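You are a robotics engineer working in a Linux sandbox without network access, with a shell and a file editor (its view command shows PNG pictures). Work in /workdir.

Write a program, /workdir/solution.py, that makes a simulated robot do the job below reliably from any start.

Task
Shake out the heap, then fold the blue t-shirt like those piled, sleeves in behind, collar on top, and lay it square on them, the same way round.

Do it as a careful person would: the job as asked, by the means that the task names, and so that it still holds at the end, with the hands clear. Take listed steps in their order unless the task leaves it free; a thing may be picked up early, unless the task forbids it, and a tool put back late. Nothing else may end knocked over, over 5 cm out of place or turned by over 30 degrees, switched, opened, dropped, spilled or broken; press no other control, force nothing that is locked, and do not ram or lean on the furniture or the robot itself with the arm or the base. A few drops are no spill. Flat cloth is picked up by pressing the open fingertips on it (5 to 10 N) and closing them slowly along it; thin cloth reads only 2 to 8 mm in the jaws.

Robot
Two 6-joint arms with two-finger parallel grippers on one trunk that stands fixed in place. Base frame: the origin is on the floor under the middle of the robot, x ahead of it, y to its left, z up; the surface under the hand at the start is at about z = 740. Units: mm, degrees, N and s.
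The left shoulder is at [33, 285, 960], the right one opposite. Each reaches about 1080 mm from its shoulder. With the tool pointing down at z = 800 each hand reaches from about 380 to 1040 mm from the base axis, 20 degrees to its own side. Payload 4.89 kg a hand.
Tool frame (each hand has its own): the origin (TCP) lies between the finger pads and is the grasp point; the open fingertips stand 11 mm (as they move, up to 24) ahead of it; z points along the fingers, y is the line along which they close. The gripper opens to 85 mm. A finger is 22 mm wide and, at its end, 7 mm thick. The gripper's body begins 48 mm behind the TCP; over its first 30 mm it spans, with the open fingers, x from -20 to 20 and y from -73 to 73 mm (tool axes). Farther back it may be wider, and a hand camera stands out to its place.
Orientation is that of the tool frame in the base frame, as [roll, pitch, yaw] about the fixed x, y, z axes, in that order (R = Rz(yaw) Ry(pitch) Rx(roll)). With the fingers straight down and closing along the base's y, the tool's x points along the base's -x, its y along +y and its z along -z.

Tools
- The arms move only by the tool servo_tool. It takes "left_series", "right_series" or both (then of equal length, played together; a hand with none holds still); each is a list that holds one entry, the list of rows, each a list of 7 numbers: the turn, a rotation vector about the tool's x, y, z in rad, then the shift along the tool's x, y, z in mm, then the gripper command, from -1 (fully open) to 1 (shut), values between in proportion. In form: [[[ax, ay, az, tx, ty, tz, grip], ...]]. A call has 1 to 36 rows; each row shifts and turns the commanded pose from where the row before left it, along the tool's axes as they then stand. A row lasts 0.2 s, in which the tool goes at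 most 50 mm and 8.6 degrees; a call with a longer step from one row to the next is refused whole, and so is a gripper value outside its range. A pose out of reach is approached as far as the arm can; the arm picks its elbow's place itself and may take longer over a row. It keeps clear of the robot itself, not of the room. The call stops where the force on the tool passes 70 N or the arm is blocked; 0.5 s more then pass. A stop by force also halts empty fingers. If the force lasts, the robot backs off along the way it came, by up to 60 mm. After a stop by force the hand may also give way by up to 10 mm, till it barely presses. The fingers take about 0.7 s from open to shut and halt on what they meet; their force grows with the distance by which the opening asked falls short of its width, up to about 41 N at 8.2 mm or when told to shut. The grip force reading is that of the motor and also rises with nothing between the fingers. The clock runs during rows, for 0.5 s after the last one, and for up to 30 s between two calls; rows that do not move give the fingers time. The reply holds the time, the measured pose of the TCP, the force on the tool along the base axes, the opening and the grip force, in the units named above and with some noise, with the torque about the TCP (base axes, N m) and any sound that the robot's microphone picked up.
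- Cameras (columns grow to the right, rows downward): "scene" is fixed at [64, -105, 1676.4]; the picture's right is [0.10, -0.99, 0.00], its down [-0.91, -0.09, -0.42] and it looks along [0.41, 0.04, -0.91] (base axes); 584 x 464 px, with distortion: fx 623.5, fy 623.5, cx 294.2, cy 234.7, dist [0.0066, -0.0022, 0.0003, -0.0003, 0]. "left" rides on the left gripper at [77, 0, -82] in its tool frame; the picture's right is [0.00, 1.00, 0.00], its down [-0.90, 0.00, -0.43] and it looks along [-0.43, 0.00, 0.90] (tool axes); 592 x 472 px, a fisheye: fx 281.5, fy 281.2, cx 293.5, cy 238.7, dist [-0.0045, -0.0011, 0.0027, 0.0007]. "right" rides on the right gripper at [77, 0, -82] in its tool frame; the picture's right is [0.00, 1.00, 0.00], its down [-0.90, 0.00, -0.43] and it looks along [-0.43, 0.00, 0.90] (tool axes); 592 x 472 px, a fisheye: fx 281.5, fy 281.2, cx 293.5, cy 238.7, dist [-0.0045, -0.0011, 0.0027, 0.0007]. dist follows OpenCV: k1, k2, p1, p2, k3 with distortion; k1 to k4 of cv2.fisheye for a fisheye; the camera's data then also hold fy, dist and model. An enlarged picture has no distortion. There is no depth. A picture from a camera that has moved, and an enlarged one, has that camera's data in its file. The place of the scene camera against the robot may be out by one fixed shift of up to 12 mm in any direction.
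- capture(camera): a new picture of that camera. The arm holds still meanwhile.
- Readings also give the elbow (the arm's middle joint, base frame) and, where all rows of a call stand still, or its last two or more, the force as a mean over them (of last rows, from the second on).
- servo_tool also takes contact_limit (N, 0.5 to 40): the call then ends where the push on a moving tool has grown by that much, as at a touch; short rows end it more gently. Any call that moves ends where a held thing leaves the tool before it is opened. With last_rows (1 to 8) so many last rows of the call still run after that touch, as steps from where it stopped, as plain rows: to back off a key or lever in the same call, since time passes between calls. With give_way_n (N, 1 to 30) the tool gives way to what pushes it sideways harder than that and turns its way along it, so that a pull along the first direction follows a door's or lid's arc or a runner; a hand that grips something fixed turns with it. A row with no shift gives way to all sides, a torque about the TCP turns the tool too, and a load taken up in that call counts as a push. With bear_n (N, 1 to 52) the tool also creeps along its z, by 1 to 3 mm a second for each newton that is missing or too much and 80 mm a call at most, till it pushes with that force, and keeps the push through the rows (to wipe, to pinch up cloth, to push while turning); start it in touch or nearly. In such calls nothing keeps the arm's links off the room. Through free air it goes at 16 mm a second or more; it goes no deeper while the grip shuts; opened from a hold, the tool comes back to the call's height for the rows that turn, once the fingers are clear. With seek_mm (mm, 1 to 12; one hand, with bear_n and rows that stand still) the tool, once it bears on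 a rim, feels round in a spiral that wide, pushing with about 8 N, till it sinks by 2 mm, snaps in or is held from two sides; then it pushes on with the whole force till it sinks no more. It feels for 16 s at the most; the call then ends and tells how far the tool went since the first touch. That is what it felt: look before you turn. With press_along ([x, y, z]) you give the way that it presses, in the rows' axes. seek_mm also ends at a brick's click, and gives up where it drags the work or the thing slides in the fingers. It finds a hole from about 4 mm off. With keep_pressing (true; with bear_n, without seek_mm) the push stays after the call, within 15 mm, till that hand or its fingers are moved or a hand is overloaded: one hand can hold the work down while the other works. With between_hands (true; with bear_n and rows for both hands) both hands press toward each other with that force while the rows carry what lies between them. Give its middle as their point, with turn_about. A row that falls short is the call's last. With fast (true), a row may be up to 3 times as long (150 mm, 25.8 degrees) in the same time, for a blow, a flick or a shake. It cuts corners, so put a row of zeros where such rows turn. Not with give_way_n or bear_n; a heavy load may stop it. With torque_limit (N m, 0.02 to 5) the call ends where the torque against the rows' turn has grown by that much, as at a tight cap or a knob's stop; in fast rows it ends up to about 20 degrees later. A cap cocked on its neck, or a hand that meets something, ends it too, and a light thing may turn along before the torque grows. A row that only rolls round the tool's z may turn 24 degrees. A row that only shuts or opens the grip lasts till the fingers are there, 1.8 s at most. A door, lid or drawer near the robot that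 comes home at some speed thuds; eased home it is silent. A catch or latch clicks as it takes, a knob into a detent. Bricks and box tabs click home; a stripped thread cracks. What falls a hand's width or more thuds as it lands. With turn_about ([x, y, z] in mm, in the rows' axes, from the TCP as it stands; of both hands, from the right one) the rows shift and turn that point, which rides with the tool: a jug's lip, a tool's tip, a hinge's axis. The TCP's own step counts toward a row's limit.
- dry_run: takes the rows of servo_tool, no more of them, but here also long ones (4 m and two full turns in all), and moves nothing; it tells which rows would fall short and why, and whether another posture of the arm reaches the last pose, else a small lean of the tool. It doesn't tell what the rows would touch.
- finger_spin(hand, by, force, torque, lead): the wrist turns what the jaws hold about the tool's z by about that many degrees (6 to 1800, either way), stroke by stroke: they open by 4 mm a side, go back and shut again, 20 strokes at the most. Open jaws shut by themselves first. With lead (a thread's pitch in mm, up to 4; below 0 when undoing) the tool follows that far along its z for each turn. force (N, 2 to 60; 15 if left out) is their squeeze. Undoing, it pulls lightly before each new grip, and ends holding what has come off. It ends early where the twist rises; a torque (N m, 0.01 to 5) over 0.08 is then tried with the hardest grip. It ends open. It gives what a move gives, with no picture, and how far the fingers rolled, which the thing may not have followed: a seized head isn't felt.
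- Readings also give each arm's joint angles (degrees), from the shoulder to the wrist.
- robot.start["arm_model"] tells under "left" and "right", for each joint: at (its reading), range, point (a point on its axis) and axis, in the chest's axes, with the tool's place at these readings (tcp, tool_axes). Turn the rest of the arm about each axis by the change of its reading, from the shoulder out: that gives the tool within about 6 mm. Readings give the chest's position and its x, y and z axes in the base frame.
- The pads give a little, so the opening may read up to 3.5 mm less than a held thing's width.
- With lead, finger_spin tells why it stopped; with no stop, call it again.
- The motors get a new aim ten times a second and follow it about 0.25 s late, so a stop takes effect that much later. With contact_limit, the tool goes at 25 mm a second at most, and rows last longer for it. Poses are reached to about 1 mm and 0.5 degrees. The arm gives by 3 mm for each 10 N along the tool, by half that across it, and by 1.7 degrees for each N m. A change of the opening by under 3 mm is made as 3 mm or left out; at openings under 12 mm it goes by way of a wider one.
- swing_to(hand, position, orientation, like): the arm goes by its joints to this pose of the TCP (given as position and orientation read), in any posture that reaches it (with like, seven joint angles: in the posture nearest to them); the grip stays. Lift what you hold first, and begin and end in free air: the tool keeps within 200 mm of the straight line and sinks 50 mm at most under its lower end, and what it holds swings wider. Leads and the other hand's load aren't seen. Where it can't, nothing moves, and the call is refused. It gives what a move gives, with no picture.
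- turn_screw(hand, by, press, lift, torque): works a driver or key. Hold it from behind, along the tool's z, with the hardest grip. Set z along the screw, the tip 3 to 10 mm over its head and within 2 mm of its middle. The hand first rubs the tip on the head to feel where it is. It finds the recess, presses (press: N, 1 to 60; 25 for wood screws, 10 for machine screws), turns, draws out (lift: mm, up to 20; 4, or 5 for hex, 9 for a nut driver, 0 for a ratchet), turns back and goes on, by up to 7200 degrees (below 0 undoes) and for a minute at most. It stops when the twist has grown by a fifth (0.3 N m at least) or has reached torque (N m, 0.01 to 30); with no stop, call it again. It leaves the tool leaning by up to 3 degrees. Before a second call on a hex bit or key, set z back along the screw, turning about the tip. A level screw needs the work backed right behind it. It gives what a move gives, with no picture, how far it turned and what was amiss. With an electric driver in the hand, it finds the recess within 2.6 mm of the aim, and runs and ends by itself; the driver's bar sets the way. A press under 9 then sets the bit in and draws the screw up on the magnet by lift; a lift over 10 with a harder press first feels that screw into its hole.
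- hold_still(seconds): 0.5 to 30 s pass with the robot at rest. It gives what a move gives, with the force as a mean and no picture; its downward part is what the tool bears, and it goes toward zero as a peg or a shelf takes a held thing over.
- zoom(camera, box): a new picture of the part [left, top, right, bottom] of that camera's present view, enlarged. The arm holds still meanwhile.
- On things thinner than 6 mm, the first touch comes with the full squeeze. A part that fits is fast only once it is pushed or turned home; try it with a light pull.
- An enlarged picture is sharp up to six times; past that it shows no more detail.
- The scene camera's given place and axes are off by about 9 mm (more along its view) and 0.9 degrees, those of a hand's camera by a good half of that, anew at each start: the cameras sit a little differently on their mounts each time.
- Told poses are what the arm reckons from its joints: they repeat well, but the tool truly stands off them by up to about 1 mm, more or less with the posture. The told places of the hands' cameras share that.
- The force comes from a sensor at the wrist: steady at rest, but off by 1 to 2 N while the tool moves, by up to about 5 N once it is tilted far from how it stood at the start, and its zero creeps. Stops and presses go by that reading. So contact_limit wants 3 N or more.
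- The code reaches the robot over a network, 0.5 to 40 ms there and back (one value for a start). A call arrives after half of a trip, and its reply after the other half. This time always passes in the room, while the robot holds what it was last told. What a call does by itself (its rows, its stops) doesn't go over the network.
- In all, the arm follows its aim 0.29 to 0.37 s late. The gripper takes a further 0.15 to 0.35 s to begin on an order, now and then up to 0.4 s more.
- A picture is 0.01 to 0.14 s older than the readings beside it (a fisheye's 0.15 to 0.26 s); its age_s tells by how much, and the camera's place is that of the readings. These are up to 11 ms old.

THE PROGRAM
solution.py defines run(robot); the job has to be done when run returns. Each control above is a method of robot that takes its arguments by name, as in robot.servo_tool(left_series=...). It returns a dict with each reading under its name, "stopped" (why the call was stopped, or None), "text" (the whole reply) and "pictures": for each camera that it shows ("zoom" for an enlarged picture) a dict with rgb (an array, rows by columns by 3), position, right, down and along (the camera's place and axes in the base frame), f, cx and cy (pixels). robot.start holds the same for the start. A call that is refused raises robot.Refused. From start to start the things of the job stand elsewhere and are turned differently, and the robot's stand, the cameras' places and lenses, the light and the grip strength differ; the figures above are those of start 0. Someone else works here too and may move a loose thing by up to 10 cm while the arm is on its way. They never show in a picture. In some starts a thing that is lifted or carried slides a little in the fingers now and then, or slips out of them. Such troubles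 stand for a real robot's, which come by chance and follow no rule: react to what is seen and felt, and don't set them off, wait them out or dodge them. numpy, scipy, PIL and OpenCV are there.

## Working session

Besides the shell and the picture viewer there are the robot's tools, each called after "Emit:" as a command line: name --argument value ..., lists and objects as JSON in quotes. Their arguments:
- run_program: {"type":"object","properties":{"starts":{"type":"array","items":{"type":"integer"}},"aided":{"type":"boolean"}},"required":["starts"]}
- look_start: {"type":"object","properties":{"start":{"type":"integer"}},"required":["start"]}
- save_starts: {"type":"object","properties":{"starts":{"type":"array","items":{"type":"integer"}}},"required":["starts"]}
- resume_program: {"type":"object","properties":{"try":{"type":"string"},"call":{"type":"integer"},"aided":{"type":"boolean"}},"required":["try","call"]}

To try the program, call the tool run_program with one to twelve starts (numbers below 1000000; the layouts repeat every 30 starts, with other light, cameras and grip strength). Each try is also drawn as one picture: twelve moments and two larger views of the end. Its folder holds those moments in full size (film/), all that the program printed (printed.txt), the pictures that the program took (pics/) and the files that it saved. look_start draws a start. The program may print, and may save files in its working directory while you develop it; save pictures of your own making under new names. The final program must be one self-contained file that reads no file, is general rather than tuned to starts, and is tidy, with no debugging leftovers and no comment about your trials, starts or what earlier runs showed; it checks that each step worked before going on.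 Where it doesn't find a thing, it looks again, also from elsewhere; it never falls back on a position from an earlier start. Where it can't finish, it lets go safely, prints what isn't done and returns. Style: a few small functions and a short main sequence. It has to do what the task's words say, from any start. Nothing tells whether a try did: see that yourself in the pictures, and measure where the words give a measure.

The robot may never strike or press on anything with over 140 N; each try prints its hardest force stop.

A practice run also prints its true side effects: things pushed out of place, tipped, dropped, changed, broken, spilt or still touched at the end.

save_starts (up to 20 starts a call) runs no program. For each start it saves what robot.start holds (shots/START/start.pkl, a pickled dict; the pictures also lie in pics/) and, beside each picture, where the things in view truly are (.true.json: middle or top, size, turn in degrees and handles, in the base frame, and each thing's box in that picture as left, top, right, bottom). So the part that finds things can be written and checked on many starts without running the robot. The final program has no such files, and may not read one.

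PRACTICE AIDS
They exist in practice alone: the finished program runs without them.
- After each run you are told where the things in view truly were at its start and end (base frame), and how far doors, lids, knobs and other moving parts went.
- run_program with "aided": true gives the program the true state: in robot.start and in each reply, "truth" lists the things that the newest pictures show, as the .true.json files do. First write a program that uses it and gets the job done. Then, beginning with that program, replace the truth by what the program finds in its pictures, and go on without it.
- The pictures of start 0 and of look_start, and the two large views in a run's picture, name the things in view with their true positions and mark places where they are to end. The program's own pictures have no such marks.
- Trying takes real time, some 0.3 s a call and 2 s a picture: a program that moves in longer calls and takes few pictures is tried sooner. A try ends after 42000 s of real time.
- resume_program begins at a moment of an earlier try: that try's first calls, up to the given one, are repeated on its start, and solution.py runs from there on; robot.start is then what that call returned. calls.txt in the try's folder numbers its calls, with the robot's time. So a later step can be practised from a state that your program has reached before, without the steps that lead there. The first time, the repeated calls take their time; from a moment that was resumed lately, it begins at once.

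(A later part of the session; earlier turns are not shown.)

View /workdir/out/m.png

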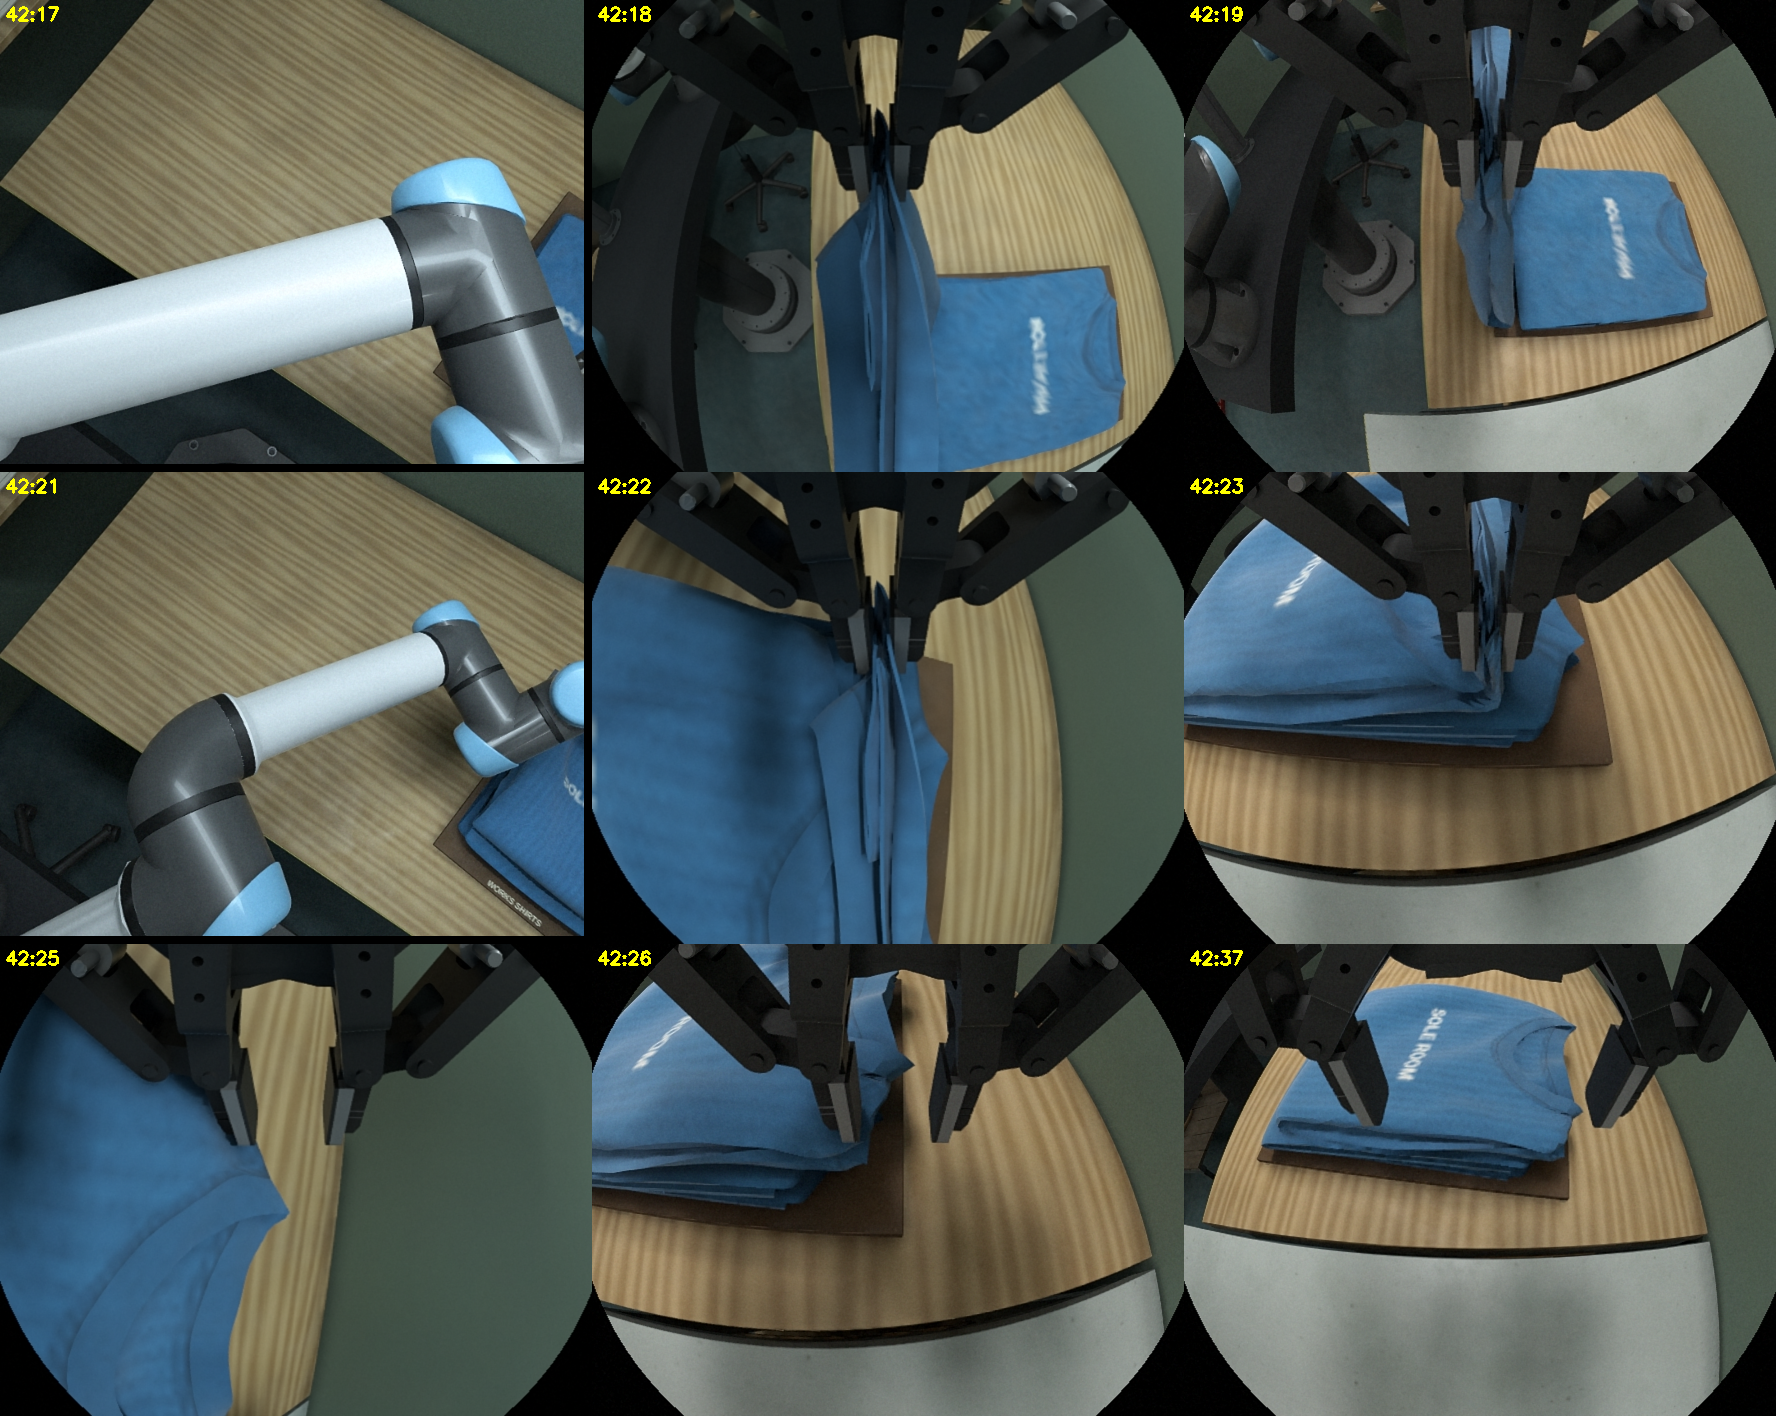

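```bash
cd /workdir; ls; ls dev; wc -l dev/p*.py dev/e11.py dev/r*.py dev/debug.py; cat dev/mk.sh dev/mkr.sh
```

```text
dev
out
pics
runs
shots
solution.py
start0
cache
debug.py
e1.py
e10.py
e11.py
e2.py
e3.py
e4.py
e5.py
e6.py
e7.py
e8.py
e9.py
fv.py
gap.py
gap2.py
geo.py
kin.py
lay.py
layouts.py
lib0.py
lib1.py
looks.py
m2.py
m3.py
m4.py
m5.py
m6.py
m7.py
m8.py
m9.py
mall.sh
mk.sh
mkr.sh
mock.py
mont.py
mont2.py
mr.py
old_p1c.py
old_p1d.py
old_p3c.py
old_p3d.py
old_p3e.py
old_p4.py
old_p4b.py
old_p4c.py
old_p4d.py
old_p4e.py
old_p4f.py
p1_arms.py
p2_see.py
p3_shirt.py
p4_do.py
pk.py
r0.py
r1.py
r2.py
r3.py
show.py
sol_021.py
st.py
t1.py
t2.py
t3.py
t4.py
t5.py
t6.py
t7.py
t8.py
t9.py
tc.py
tv.py
v.py
vv.py
  196 dev/p1_arms.py
  201 dev/p2_see.py
  175 dev/p3_shirt.py
  364 dev/p4_do.py
   19 dev/pk.py
  113 dev/e11.py
   29 dev/r0.py
   36 dev/r1.py
   43 dev/r2.py
   41 dev/r3.py
   34 dev/debug.py
 1251 total
cd /workdir/dev; cat p1_arms.py p2_see.py p3_shirt.py p4_do.py debug.py $1 > ../solution.py
cd /workdir/dev; cat p1_arms.py p2_see.py p3_shirt.py p4_do.py debug.py r0.py $1 > ../solution.py
```

```bash
cd /workdir; cat dev/p1_arms.py
```

```text
"""Shake out the t-shirt, fold it like those on the pile and lay it on them."""
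import cv2
import numpy as np
from scipy.spatial import cKDTree
from scipy.spatial.transform import Rotation

TABLE = 740.0
LEFT, RIGHT = HANDS = ("left", "right")
SIDE = {LEFT: 1, RIGHT: -1}
ARM_BASE = {LEFT: np.array([60.0, 420.0, 960.0]), RIGHT: np.array([60.0, -420.0, 960.0])}
TIP = 24.0          # shut fingertips ahead of the TCP
WRIST = 266.0       # wrist behind the shut fingertips
OPEN = 85.0
CAMERA = 77.0       # camera beside the TCP
GIVE = 0.3          # mm that the arm yields to each newton
BITE = 50.0         # opening with which flat cloth is pinched
TAUT = 1.5          # pull between the hands at which cloth is taut
DROP = 530.0        # height from which the shirt hangs clear of the table by one side
WIDTH, LENGTH = 276.0, 357.0    # the folded shirt
ROLL = 6.0          # cloth taken up by the turn of a fold


class Trouble(Exception):
    """A step did not work; the hands let go and the shirt is looked at anew."""


def unit(degrees):
    a = np.radians(degrees)
    return np.array([np.cos(a), np.sin(a)])


def bearing(v):
    return np.degrees(np.arctan2(v[1], v[0]))


def across(v):
    """v turned a quarter to the left."""
    return np.stack([-v[..., 1], v[..., 0]], -1)


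# ---------------------------------------------------------------- the arms
# A pose is [x, y, z of the shut fingertips, yaw, lean towards x, lean towards y].

def attitude(p):
    lean = Rotation.from_rotvec([p[5], -p[4], 0], degrees=True)
    return lean * Rotation.from_euler("ZY", [p[3], 180], degrees=True)


def heading(hand, xy):
    """Bearing of the plane in which the arm reaches for xy."""
    d = np.asarray(xy)[:2] - ARM_BASE[hand][:2]
    return bearing(d) + SIDE[hand] * np.degrees(np.arcsin(min(1, 134 / np.hypot(*d))))


def extension(hand, tip, leans):
    """Distance from shoulder to wrist for each lean of the fingers."""
    along = Rotation.from_rotvec(np.c_[leans[:, 1], -leans[:, 0], 0 * leans[:, 0]], degrees=True).apply([0, 0, -1])
    w = tip - WRIST * along - ARM_BASE[hand]
    r = np.maximum(np.hypot(w[:, 0], w[:, 1]), 135)
    plane = np.arctan2(w[:, 1], w[:, 0]) + SIDE[hand] * np.arcsin(134 / r)
    pitch = np.arctan2(along[:, 0] * np.cos(plane) + along[:, 1] * np.sin(plane), -along[:, 2])
    return np.hypot(np.sqrt(r * r - 134 ** 2) - 100 * np.cos(pitch), w[:, 2] - 100 * np.sin(pitch))


def pose(hand, xy, z, yaw, level=False, lean=np.zeros(2)):
    """Fingers down, leaning no more than reach asks; `level` keeps both tips equally high."""
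    tip = np.array([xy[0], xy[1], z], float)
    plane = heading(hand, tip)
    yaw = np.clip(yaw, plane - 168, plane + 168)
    more = np.arange(-34.0, 35) if level else np.arange(-30.0, 100)
    leans = lean + more[:, None] * unit(yaw if level else plane) - level * (lean @ unit(yaw + 90)) * unit(yaw + 90)
    reach = extension(hand, tip, leans)
    strain = np.maximum(reach - 785, 0) + np.maximum(270 - reach, 0)
    return np.r_[tip, yaw, leans[np.argmin(strain + 0.3 * np.abs(more))]]


def level_yaw(hand, xy, yaw):
    """The yaw nearest to this one at which the hand reaches xy with both fingertips on the table."""
    for share in np.linspace(0, 1, 7):
        nearer = yaw + share * ((heading(hand, xy) - yaw + 90) % 180 - 90)
        p = pose(hand, xy, TABLE + 30, nearer, level=True)
        if extension(hand, p[:3], p[None, 4:])[0] < 788:
            break
    return nearer


def radius(hand, xy):
    return np.linalg.norm(xy - ARM_BASE[hand][:2], axis=-1)


def farthest(hand, y, radius):
    """The greatest x at this y within `radius` of the arm's base."""
    base = ARM_BASE[hand]
    return base[0] + np.sqrt(max(radius ** 2 - (y - base[1]) ** 2, 0))


class Arms:
    def __init__(self, robot):
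        self.robot, self.reading = robot, robot.start
        self.opening = {h: OPEN if self.width(h) > 12 else 0.0 for h in HANDS}
        self.pose = {h: self.measured(h) for h in HANDS}
        self.corner = np.full(2, np.inf)
        self.mount = {h: np.zeros(3) for h in HANDS}

    def poses(self, places, level=False):
        """A pose for each hand's (xy, z, yaw). Wrists lean away from each other, the trunk and the walls."""
        apart, most = np.zeros(2), {h: 0.0 if radius(h, place[0]) > 900 else 32.0 for h, place in places.items()}
        x, y = places[LEFT][0] if LEFT in places else (0, 0)
        outward = np.clip((470 - x) / 4, 0, 50) * np.clip((-y - 60) / 160, 0, 1)
        for _ in range(4):
            result = {}
            for h, (xy, z, yaw) in places.items():
                lean = -SIDE[h] * unit(bearing(apart)) * min(np.linalg.norm(apart), most[h])
                lean += np.clip((xy - self.corner + [115, 90]) / [2, 4.5], 0, [30, 16]) - [outward, 0]
                result[h] = pose(h, xy, z, yaw, level, lean)
            if len(result) == 2:
                gap = np.subtract(*(result[h][:2] - attitude(result[h]).apply([0, 0, WRIST])[:2] for h in HANDS))
                apart += unit(bearing(gap)) * max(245 + 35 * (0 in most.values()) - np.linalg.norm(gap), 0) / 9
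        return result

    def width(self, hand):
        return self.reading[hand + "_grip_width"]

    def holds(self, hand, least=0.4):
        return self.opening[hand] == 0 and self.width(hand) > least

    def force(self, hand):
        return np.array(self.reading[hand + "_force"], float)

    def tool(self, hand):
        turn = Rotation.from_euler("xyz", self.reading[hand + "_orientation"], degrees=True)
        return np.array(self.reading[hand + "_position"], float), turn

    def measured(self, hand):
        tcp, turn = self.tool(hand)
        along = turn.apply([0, 0, 1])
        lean = unit(bearing(along)) * np.degrees(np.arccos(np.clip(-along[2], -1, 1)))
        upright = Rotation.from_rotvec([-lean[1], lean[0], 0], degrees=True) * turn
        plane = heading(hand, tcp)
        yaw = plane + (bearing(upright.apply([-1, 0, 0])) - plane + 180) % 360 - 180
        return np.r_[tcp + TIP * along, yaw, lean]

    def rows(self, hand, track):
        at, turn = self.tool(hand)
        last, rows = self.pose[hand], []
        for p, opening in track:
            step = np.zeros(6)
            if not np.array_equal(p, last):
                aim = attitude(p)
                tcp = p[:3] - aim.apply([0, 0, TIP])
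                step = np.r_[(turn.inv() * aim).as_rotvec(), turn.inv().apply(tcp - at)]
                at, turn, last = tcp, aim, p
            rows.append([*step.tolist(), float(1 - 2 * opening / OPEN)])
        return rows

    def go(self, *legs, **options):
        """Each leg is a dict: a pose for left and right, `grip` ({hand: opening}), `step` (mm a row)."""
        now, opening = dict(self.pose), dict(self.opening)
        hands = [h for h in HANDS if any(h in leg or h in leg.get("grip", ()) for leg in legs)]
        tracks = {h: [] for h in hands}
        for leg in legs:
            opening.update(leg.get("grip", {}))
            gap = {h: leg.get(h, now[h]) - now[h] for h in hands}
            n = max(max(np.linalg.norm(g[:3]) / leg.get("step", 90), np.linalg.norm(g[3:]) / 18)
                    for g in gap.values())
            n = max(1, int(np.ceil(n - 0.1)))
            for h in hands:
                tracks[h] += [(now[h] + gap[h] * (k / n), opening[h]) for k in range(1, n + 1)]
                now[h] = tracks[h][-1][0]
        for first in range(0, len(tracks[hands[0]]), 36):
            self.play({h: t[first:first + 36] for h, t in tracks.items()}, options or {"fast": True})

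    def play(self, tracks, options):
        series = {h + "_series": [self.rows(h, t)] for h, t in tracks.items()}
        try:
            self.reading = self.robot.servo_tool(**series, **options)
        except self.robot.Refused as why:
            self.pose = {h: self.measured(h) for h in HANDS}
            raise Trouble(f"a move was refused: {why}")
        stopped = self.reading["stopped"]
        if any(np.linalg.norm((self.measured(h) - track[-1][0])[:3]) > 40 for h, track in tracks.items()):
            stopped = stopped or "an arm fell short of its aim"
        for h, track in tracks.items():
            self.pose[h], self.opening[h] = track[-1]
            if stopped or np.linalg.norm((self.measured(h) - self.pose[h])[:3]) > 4:
                self.pose[h] = self.measured(h)
            if stopped:
                self.opening[h] = min(self.width(h), OPEN) if self.width(h) > 12 else 0.0
        if stopped:
            raise Trouble(stopped)

    def picture(self, camera):
        pic = self.robot.capture(camera=camera)["pictures"][camera]
        if camera == "scene": return pic  #DBG
        return dict(pic, position=pic["position"] + self.tool(camera)[1].apply(self.mount[camera]))
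```

```bash
cd /workdir; cat dev/p2_see.py
```

```text
# ---------------------------------------------------------------- seeing

CELL = 2.0
WOOD = -0.41        # blueness of the table
GRID = np.stack(np.meshgrid(np.arange(100, 1300, CELL), np.arange(-860, 940, CELL), indexing="ij"), -1)

# Half of the flat shirt's outline: mm to the side of its middle, mm down from the collar.
COLLAR, SHOULDER, ARMPIT, HEM = (80, 0), (207, 66), (234, 275), (230, 677)
BODY = [[(-80, 0), (-40, 20), (40, 20), COLLAR, SHOULDER], [(234, 295), (232, 480)]]
SLEEVES = [[SHOULDER, (368, 177), (283, 280), ARMPIT]], [[SHOULDER, (339, 219), (281, 305), (234, 288)]]
PRINT = 186
CORNER = [[(231, 540), HEM, (90, 677)]]
FOLDED = [(0, 8), (70, 0), (85, 14), (137, 22), (137, 352), (0, 352)]


def project(pic, points):
    """Pixel of each point in a hand's fisheye picture, and whether it lies in view."""
    d = points - np.asarray(pic["position"])
    x, y, z = d @ np.asarray(pic["right"]), d @ np.asarray(pic["down"]), d @ np.asarray(pic["along"])
    r = np.hypot(x, y) + 1e-9
    angle = np.arctan2(r, z)
    scale = angle * np.polyval([*pic["dist"][::-1], 1], angle ** 2) / r
    u, v = pic["cx"] + pic["f"] * x * scale, pic["cy"] + pic["fy"] * y * scale
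    rows, columns = pic["rgb"].shape[:2]
    return u, v, (angle < 1.0) & (u > 1) & (v > 1) & (u < columns - 2) & (v < rows - 2)


def blueness(pic):
    """log(blue / red), balanced on the wood; nan on the dark fingers."""
    rgb = cv2.GaussianBlur(np.asarray(pic["rgb"], np.float32), (0, 0), 0.7) + 3
    blue, bright = np.log(rgb[..., 2] / rgb[..., 0]), rgb.max(2)
    wood = (blue < -0.2) & (bright > 90)
    if wood.sum() > 3000:
        blue -= np.median(blue[wood]) - WOOD
    dark = (bright < 0.3 * np.percentile(bright, 90)) & (blue < 0.55)
    blue[cv2.dilate(cv2.morphologyEx(dark.astype("u1"), cv2.MORPH_OPEN, disc(4)), disc(4)) > 0] = np.nan
    return blue


def disc(mm):
    return cv2.getStructuringElement(cv2.MORPH_ELLIPSE, (2 * int(mm / CELL) + 1,) * 2)


def plan(pics, z):
    """Blueness of the plane at height z on GRID, from the picture that sees each place best."""
    points = np.dstack([GRID[::4, ::4], np.full(GRID[::4, ::4].shape[:2], z)])
    fine = [(np.indices(GRID.shape[:2])[k] / 4).astype("f4") for k in (1, 0)]
    total, weights = 0, 0
    for pic in pics:
        u, v, seen = project(pic, points)
        worth = seen * (np.linalg.norm(points - np.asarray(pic["position"]), axis=2) / 500) ** -16
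        u, v, worth = (cv2.remap(a.astype("f4"), *fine, cv2.INTER_LINEAR) for a in (u, v, worth))
        blue = cv2.remap(blueness(pic), u, v, cv2.INTER_LINEAR, borderValue=np.nan)
        worth[np.isnan(blue)] = 0
        total, weights = total + np.nan_to_num(blue) * worth, weights + worth
    return np.where(weights > 0, total / np.maximum(weights, 1e-30), np.nan)


def largest(mask):
    count, labels, stats, _ = cv2.connectedComponentsWithStats(mask.astype("u1"))
    return labels == 1 + np.argmax(stats[1:, cv2.CC_STAT_AREA]) if count > 1 else labels > 0


def filled(mask):
    outlines, _ = cv2.findContours(mask.astype("u1"), cv2.RETR_EXTERNAL, cv2.CHAIN_APPROX_NONE)
    return cv2.drawContours(np.zeros(mask.shape, "u1"), outlines, -1, 1, -1) > 0


def blue_parts(blue):
    core = cv2.morphologyEx((blue > 0.45).astype("u1"), cv2.MORPH_OPEN, disc(4))
    return (cv2.dilate(core, disc(4)) > 0) & (blue > 0.12)


def lettering(blue, mask):
    """The points of the pale print that lie within a mask of cloth."""
    shade = cv2.medianBlur((np.nan_to_num(blue, nan=1).clip(0, 1) * 255).astype("u1"), 31) / 255
    return GRID[(cv2.erode(mask.astype("u1"), disc(8)) > 0) & (blue < shade - 0.3)]


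def rim(mask, blue):
    """Points and outward normals of the mask's outline where it borders on wood."""
    outlines, _ = cv2.findContours(mask.astype("u1"), cv2.RETR_EXTERNAL, cv2.CHAIN_APPROX_NONE)
    j, i = np.vstack([o[::2, 0] for o in outlines]).T
    slope = np.stack([g[i, j] for g in np.gradient(cv2.GaussianBlur(mask.astype("f4"), (0, 0), 2.5))], -1)
    normals = -slope / (np.linalg.norm(slope, axis=1, keepdims=True) + 1e-9)
    points = GRID[i, j] + normals * CELL / 2
    real = at(blue, points + 7 * normals) < -0.1
    return points[real], normals[real]


def at(chart, points):
    cells = np.clip(np.round((points - GRID[0, 0]) / CELL).astype(int), 0, np.array(chart.shape) - 1)
    return chart[cells[..., 0], cells[..., 1]]


def turned(points, degrees):
    c, s = unit(degrees)
    return np.asarray(points, float) @ np.array([[c, s], [-s, c]])


def pattern(lines, side=1):
    """Points and outward normals along lines of corners, in a frame whose x points to the collar."""
    lines = [np.array([(-down, side * out) for out, down in line], float) for line in lines]
    points, normals = [], []
    for a, b in (pair for line in lines for pair in zip(line, line[1:])):
        length = np.linalg.norm(b - a)
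        n = int(np.ceil(length / 12))
        points += [a + (b - a) * (k + 0.5) / n for k in range(n)]
        normals += [-side * across((b - a) / length)] * n
    return np.array(points), np.array(normals)


class Match:
    """A pattern drawn onto an outline: its origin, the bearing of its x and the share of it that fits."""

    def __init__(self, edge, shape, centre, angle):
        points, normals = edge
        tree, middle = cKDTree(np.c_[points, 14 * normals]), shape[0].mean(0)
        for limit in (25, 20, 16, 13, 11, 11, 11):
            own, facing = turned(shape[0] - middle, angle), turned(shape[1], angle)
            distance, k = tree.query(np.c_[centre + own, 14 * facing])
            fits = distance < limit
            lever = np.c_[facing, np.sum(across(own) * facing, 1) / 100][fits]
            off = np.sum((points[k] - centre - own) * facing, 1)[fits]
            shift = np.linalg.solve(lever.T @ lever + 0.3 * np.eye(3), lever.T @ off)
            centre, angle = centre + shift[:2], angle + np.degrees(shift[2] / 100)
        self.origin, self.angle = centre - turned(middle, angle), angle
        self.share, self.misfit = fits.mean(), np.minimum(distance, 11).mean()

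    def place(self, out, down):
        return self.origin + turned(np.stack([-np.asarray(down), out], -1), self.angle)


def matches(edge, shape, angles, about=None, count=8):
    """The likeliest places of a pattern on an outline, found by votes."""
    points, normals = edge[0][::2], edge[1][::2]
    peaks = []
    for angle in angles if len(points) > 20 else ():
        i, j = np.nonzero(normals @ turned(shape[1], angle).T > 0.93)
        votes = points[i] - turned(shape[0] - shape[0].mean(0), angle)[j]
        if about is not None:
            votes = votes[np.linalg.norm(votes - about, axis=1) < 110]
        box = np.histogram2d(*votes.T, bins=(120, 180), range=((100, 1300), (-860, 940)))[0]
        box = cv2.GaussianBlur(box, (3, 3), 0.8)
        k = np.unravel_index(np.argmax(box), box.shape)
        peaks.append((-box[k], angle, GRID[0, 0] + 10 * np.array(k) + 5))
    return [Match(edge, shape, centre, angle) for _, angle, centre in sorted(peaks)[:count]]


class Pile:
    """The folded shirts: middle, bearing of the collar, size and height of the top."""

    def __init__(self, pic, about=None, top=TABLE + 45):
        blue = plan([pic], top - 6)
        self.mask = mask = filled(blue_parts(blue))
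        if not mask.any():
            raise Trouble("the pile is not in view")
        edge, shape = rim(mask, blue), [np.vstack(a) for a in zip(pattern([FOLDED]), pattern([FOLDED], -1))]
        found = matches(edge, shape, range(0, 360, 4), about)
        found += [Match(edge, shape, m.origin + turned(shape[0].mean(0), m.angle), m.angle + 180) for m in found]
        best = min(found, key=lambda m: m.misfit, default=None)
        if best is None or best.share < 0.5:
            raise Trouble("the pile is not in view")
        self.angle, self.top, self.share = (best.angle + 180) % 360 - 180, top, best.share
        points, normals = turned(edge[0] - best.origin, -best.angle), turned(edge[1], -best.angle)

        def side(axis, sign, expected):
            own = points[(sign * normals[:, axis] > 0.8) & (np.abs(points[:, axis] - expected) < 15)
                         & (np.abs(points - [-FOLDED[-1][1] / 2, 0]) < 200).all(1), axis]
            return sign * np.percentile(sign * own, 85 if expected == 0 else 50) if len(own) > 10 else expected

        half, length = FOLDED[-2]
        collar, fold, left, right = side(0, 1, 0), side(0, -1, -length), side(1, 1, half), side(1, -1, -half)
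        self.length, self.width = collar - fold, left - right
        self.centre = best.place((left + right) / 2, -(collar + fold) / 2)
        self.left = self.centre[1] + np.abs(unit(self.angle)[::-1]) @ [self.length, self.width] / 2
        self.print = self.print_on(blue, mask)

    def print_on(self, blue, mask):
        """The lettering on top, in the pile's own axes."""
        points = lettering(blue, mask)
        return turned(points[self.covers(points, 0)] - self.centre, -self.angle)

    def is_topped(self, pic):
        """Whether a shirt now lies face up and square on the pile, with nothing hanging over its edges."""
        blue = plan([pic], self.top + 4)
        mask = filled(blue_parts(blue))
        new = GRID[mask & (cv2.dilate(self.mask.astype("u1"), disc(4)) == 0)]
        over, text = np.sum(self.covers(new, 90) & ~self.covers(new, 20)) * CELL ** 2, self.print_on(blue, mask)
        note("topped", "over", over, "print", len(self.print), len(text), self.print.mean(0), len(text) and text.mean(0))  #DBG
        if over > 120 or len(text) < 0.6 * len(self.print):
            return False
        slope = np.polyfit(text[:, 1], text[:, 0], 1)[0]
        note("slope", slope)  #DBG
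        return abs(slope) < 0.12 and (np.abs(text.mean(0) - [LENGTH / 2 - PRINT, 0]) < [20, 22]).all()

    def covers(self, points, margin):
        own = np.abs(turned(points - self.centre, -self.angle))
        return (own[..., 0] < self.length / 2 + margin) & (own[..., 1] < self.width / 2 + margin)
```

```bash
cd /workdir; cat dev/p3_shirt.py
```

```text
class Bench:
    """The table's edges and the pile."""

    def __init__(self, pics):
        blue = plan(pics, TABLE)
        wood = cv2.morphologyEx((blue < -0.2).astype("u1"), cv2.MORPH_OPEN, disc(10)) > 0
        wood &= largest(cv2.dilate((wood | blue_parts(blue)).astype("u1"), disc(6)))
        xs, ys = GRID[wood.sum(1) * CELL > 200, 0, 0], GRID[0, wood.sum(0) * CELL > 200, 1]
        if not len(xs) or not len(ys):
            raise Trouble("the table is not in view")
        self.near, self.far, self.left = xs[0], xs[-1], ys[-1]
        self.pile = Pile(pics[-1])

    def workable(self, points):
        """Whether the fingers can come down on the table at these points."""
        x, y = points[..., 0], points[..., 1]
        return ((x > max(self.near + 22, 345)) & (x < self.far - 88) & (y < self.left - 14)
                & ~self.pile.covers(points, 42))


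class Shirt:
    """The loose shirt as seen from above."""

    def __init__(self, pics, bench, z=TABLE + 5):
        self.bench, self.blue = bench, plan(pics, z)
        off = np.maximum.reduce([GRID[..., 0] - bench.far, GRID[..., 1] - bench.left, bench.near - GRID[..., 0]])
        self.blue[bench.pile.covers(GRID, 22) | (off > 70)] = np.nan
        parts = blue_parts(self.blue)
        self.blue[(off > -12) & ~parts] = WOOD
        self.mask = filled(largest(cv2.morphologyEx(parts.astype("u1"), cv2.MORPH_CLOSE, disc(6))))
        self.points = GRID[self.mask]
        if len(self.points) * CELL ** 2 < 6000:
            raise Trouble("the shirt is not in view")
        self.edge = rim(self.mask, self.blue)
        self.depth = cv2.distanceTransform(self.mask.astype("u1"), cv2.DIST_L2, 5) * CELL
        self.lettering = lettering(self.blue, self.mask)

    def tip(self, hand, score):
        """The point in reach, a little inside the outline, at which `score` is highest."""
        inside = GRID[self.depth >= 16]
        inside = inside[self.bench.workable(inside) & (radius(hand, inside) < 1000)]
        if not len(inside):
            raise Trouble("the shirt lies out of reach")
        return inside[np.argmax(score(inside))]

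    def axis(self):
        """The direction, to the left, of the outline's longest chord, and its length."""
        hull = cv2.convexHull(self.points.astype("f4"))[:, 0]
        chords = (hull[:, None] - hull).reshape(-1, 2)
        chord = chords[np.argmax(np.linalg.norm(chords, axis=1))]
        return unit((bearing(chord) + 20) % 180 - 20), np.linalg.norm(chord)

    def last_cloth(self, start, way, inset):
        """Going from `start` along `way`: the point that lies `inset` before the cloth ends."""
        line = start + np.arange(0, 160.0)[:, None] * way
        return line[np.argmin(np.r_[at(self.mask, line[:-1]), False])] - inset * way

    def collar(self, start, up):
        """Where the line from `start` along `up` is level with the top of the collar."""
        along, aside = turned(self.points - start, -bearing(up)).T
        return start + up * (np.sort(np.where(np.abs(aside) < 130, along, 0))[-25] + 2)

    def flanks(self):
        """The sides of the shirt that lie flat from collar to armpit, the clearest first."""
        found = []
        for side in (1, -1):
            shapes = [pattern(BODY + sleeve, side) for sleeve in SLEEVES]
            fits = [Flank(self, m, side) for s in shapes for m in matches(self.edge, s, range(0, 360, 6), count=5)]
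            found += sorted(fits, key=lambda f: -f.score)[:1]
        return sorted(found, key=lambda f: -f.score)

    def free_side(self):
        """Shoulder and hem corner of the near side of a shirt that lies doubled from collar to hem, or None."""
        shapes = [pattern([[(150, 36)] + sleeve[0]]) for sleeve in SLEEVES]
        fits = [m for shape in shapes for m in matches(self.edge, shape, range(30, 85, 6), count=4)]
        sleeve = min(fits, key=lambda m: m.misfit, default=None)
        if sleeve is None or sleeve.share < 0.72:
            return None
        due, top = sleeve.place(*HEM), sleeve.place(205, 80)
        corner = self.tip(RIGHT, lambda p: p @ unit(sleeve.angle + 150) - 1e4 * (np.linalg.norm(p - due, axis=1) > 240))
        if 460 < np.linalg.norm(corner - sleeve.place(355, 195)) < 590:
            return {LEFT: self.tip(LEFT, lambda p: -np.linalg.norm(p - top, axis=1)), RIGHT: corner}


class Flank:
    """One side of the shirt: shoulder, sleeve and side seam, and the hem's corner if it lies square."""

    def __init__(self, shirt, match, side):
        self.shirt, self.side, share, body = shirt, side, match.share, pattern(BODY, side)
        self.match = match = Match(shirt.edge, body, match.origin + turned(body[0].mean(0), match.angle), match.angle)
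        self.up, self.out = unit(match.angle), side * unit(match.angle + 90)
        out, down = np.meshgrid(np.arange(0, 200, 20), np.arange(90, 500, 20))
        self.score = (share + match.share) / 2 - 2 * np.mean(at(shirt.blue, match.place(side * out, down)) < -0.1)
        shape = pattern(CORNER, side)
        expected = match.origin + turned(shape[0].mean(0), match.angle)
        corners = matches(shirt.edge, shape, match.angle + np.arange(-18, 19, 6), expected, 3)
        self.corner = min(corners, key=lambda m: m.misfit, default=None)
        own = turned(shirt.lettering - match.origin, -match.angle)
        self.lettering = np.sum((np.abs(own[:, 0] + PRINT) < 45) & (np.abs(own[:, 1]) < 110)) * CELL ** 2

    def square(self):
        if self.corner is None or self.corner.share < 0.75:
            return False
        seam = self.corner.place(self.side * HEM[0], HEM[1]) - self.match.place(self.side * ARMPIT[0], ARMPIT[1])
        return abs(np.linalg.norm(seam) - HEM[1] + ARMPIT[1]) < 40 and abs(seam @ self.out) < 45

    def shoulder(self, out):
        return self.shirt.last_cloth(self.match.place(self.side * out, 100), self.up, 20)

    def hem(self, out):
        return self.shirt.last_cloth(self.corner.place(self.side * out, HEM[1] - 60), -unit(self.corner.angle), 20)

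    def hem_corner(self):
        """The corner between side seam and hem, if there is one near its due place."""
        due = self.match.place(self.side * HEM[0], HEM[1])
        corner = self.shirt.tip(RIGHT, lambda p: p @ (0.5 * self.out - self.up)
                                - 1e4 * (np.linalg.norm(p - due, axis=1) > 170))
        return corner if np.linalg.norm(corner - due) <= 170 else None

    def sleeve(self):
        """The outermost point of the sleeve at which the left hand can pinch it, or None."""
        points = self.match.place(self.side * np.array([332, 318, 305, 290, 275]), [186, 190, 190, 175, 155])
        points = points[(at(self.shirt.depth, points) > 14) & self.shirt.bench.workable(points)]
        return min(points, key=lambda p: max(radius(LEFT, p), 950), default=None)

    def crease(self):
        """The ends, at shoulder and hem, of the fold on the other side, if it is straight and in its place."""
        up, left = turned(self.shirt.points - self.match.origin, -self.match.angle).T
        stations = np.linspace(60, 635, 30)
        out = np.array([np.max(-self.side * left[np.abs(up + s) < 4], initial=0) for s in stations]) + CELL / 2
        line = robust_line(stations, out)
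        ends = self.match.place(-self.side * np.polyval(line, [50, 650]), [50, 650])
        halves = np.polyval(line, 50), (self.corner.place(self.side * HEM[0], 650) - ends[1]) @ self.out - HEM[0]
        wave = np.abs(out - np.polyval(line, stations)).max()
        note("crease", np.array(halves), wave)  #DBG
        return ends if wave < 14 and (np.abs(np.subtract(halves, WIDTH / 2)) < [18, 25]).all() else None


class Strip:
    """The shirt with both sides folded in and its collar to the left, measured along its length."""

    def __init__(self, shirt):
        self.shirt, centre = shirt, shirt.points.mean(0)
        along, aside = turned(shirt.points - centre, -90).T
        stations = np.linspace(along.max() - 60, along.min() + 35, 40)
        slices = [aside[np.abs(along - s) < 4] for s in stations]
        sides = np.array([(s.max(), s.min()) if len(s) else (0, 0) for s in slices]).T
        lines = [robust_line(stations, side) for side in sides]
        self.bulge = max(np.max(sign * (s - np.polyval(k, stations))) for sign, s, k in zip((1, -1), sides, lines))
        self.widths = np.polyval(lines[0] - lines[1], stations[[0, -1]]) + CELL
        slope, offset = (lines[0] + lines[1]) / 2
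        self.up = unit(90 + np.degrees(np.arctan(slope)))
        self.collar = shirt.collar(centre - [offset, 0], self.up)
        points, normals = shirt.edge
        down, out = (self.collar - points) @ self.up, (points - self.collar) @ across(self.up)
        on = (normals @ self.up < -0.8) & (np.abs(out) < 115) & (down > 100)
        slope, self.length = robust_line(out[on], down[on]) if on.sum() > 12 else (0, down.max())
        self.skew = abs(slope) * self.widths[1] / 2

    def neat(self, length):
        return (abs(self.length - length) < 0.04 * length and (np.abs(self.widths - WIDTH - 4) < 20).all()
                and self.bulge < 13 and self.skew < 14)

    def place(self, out, down):
        return self.collar - down * self.up + out * across(self.up)


def robust_line(x, y):
    weights = np.ones(len(x))
    for _ in range(8):
        line = np.polyfit(x, y, 1, w=weights)
        weights = 1 / np.hypot(y - np.polyval(line, x), 3)
    return line
```

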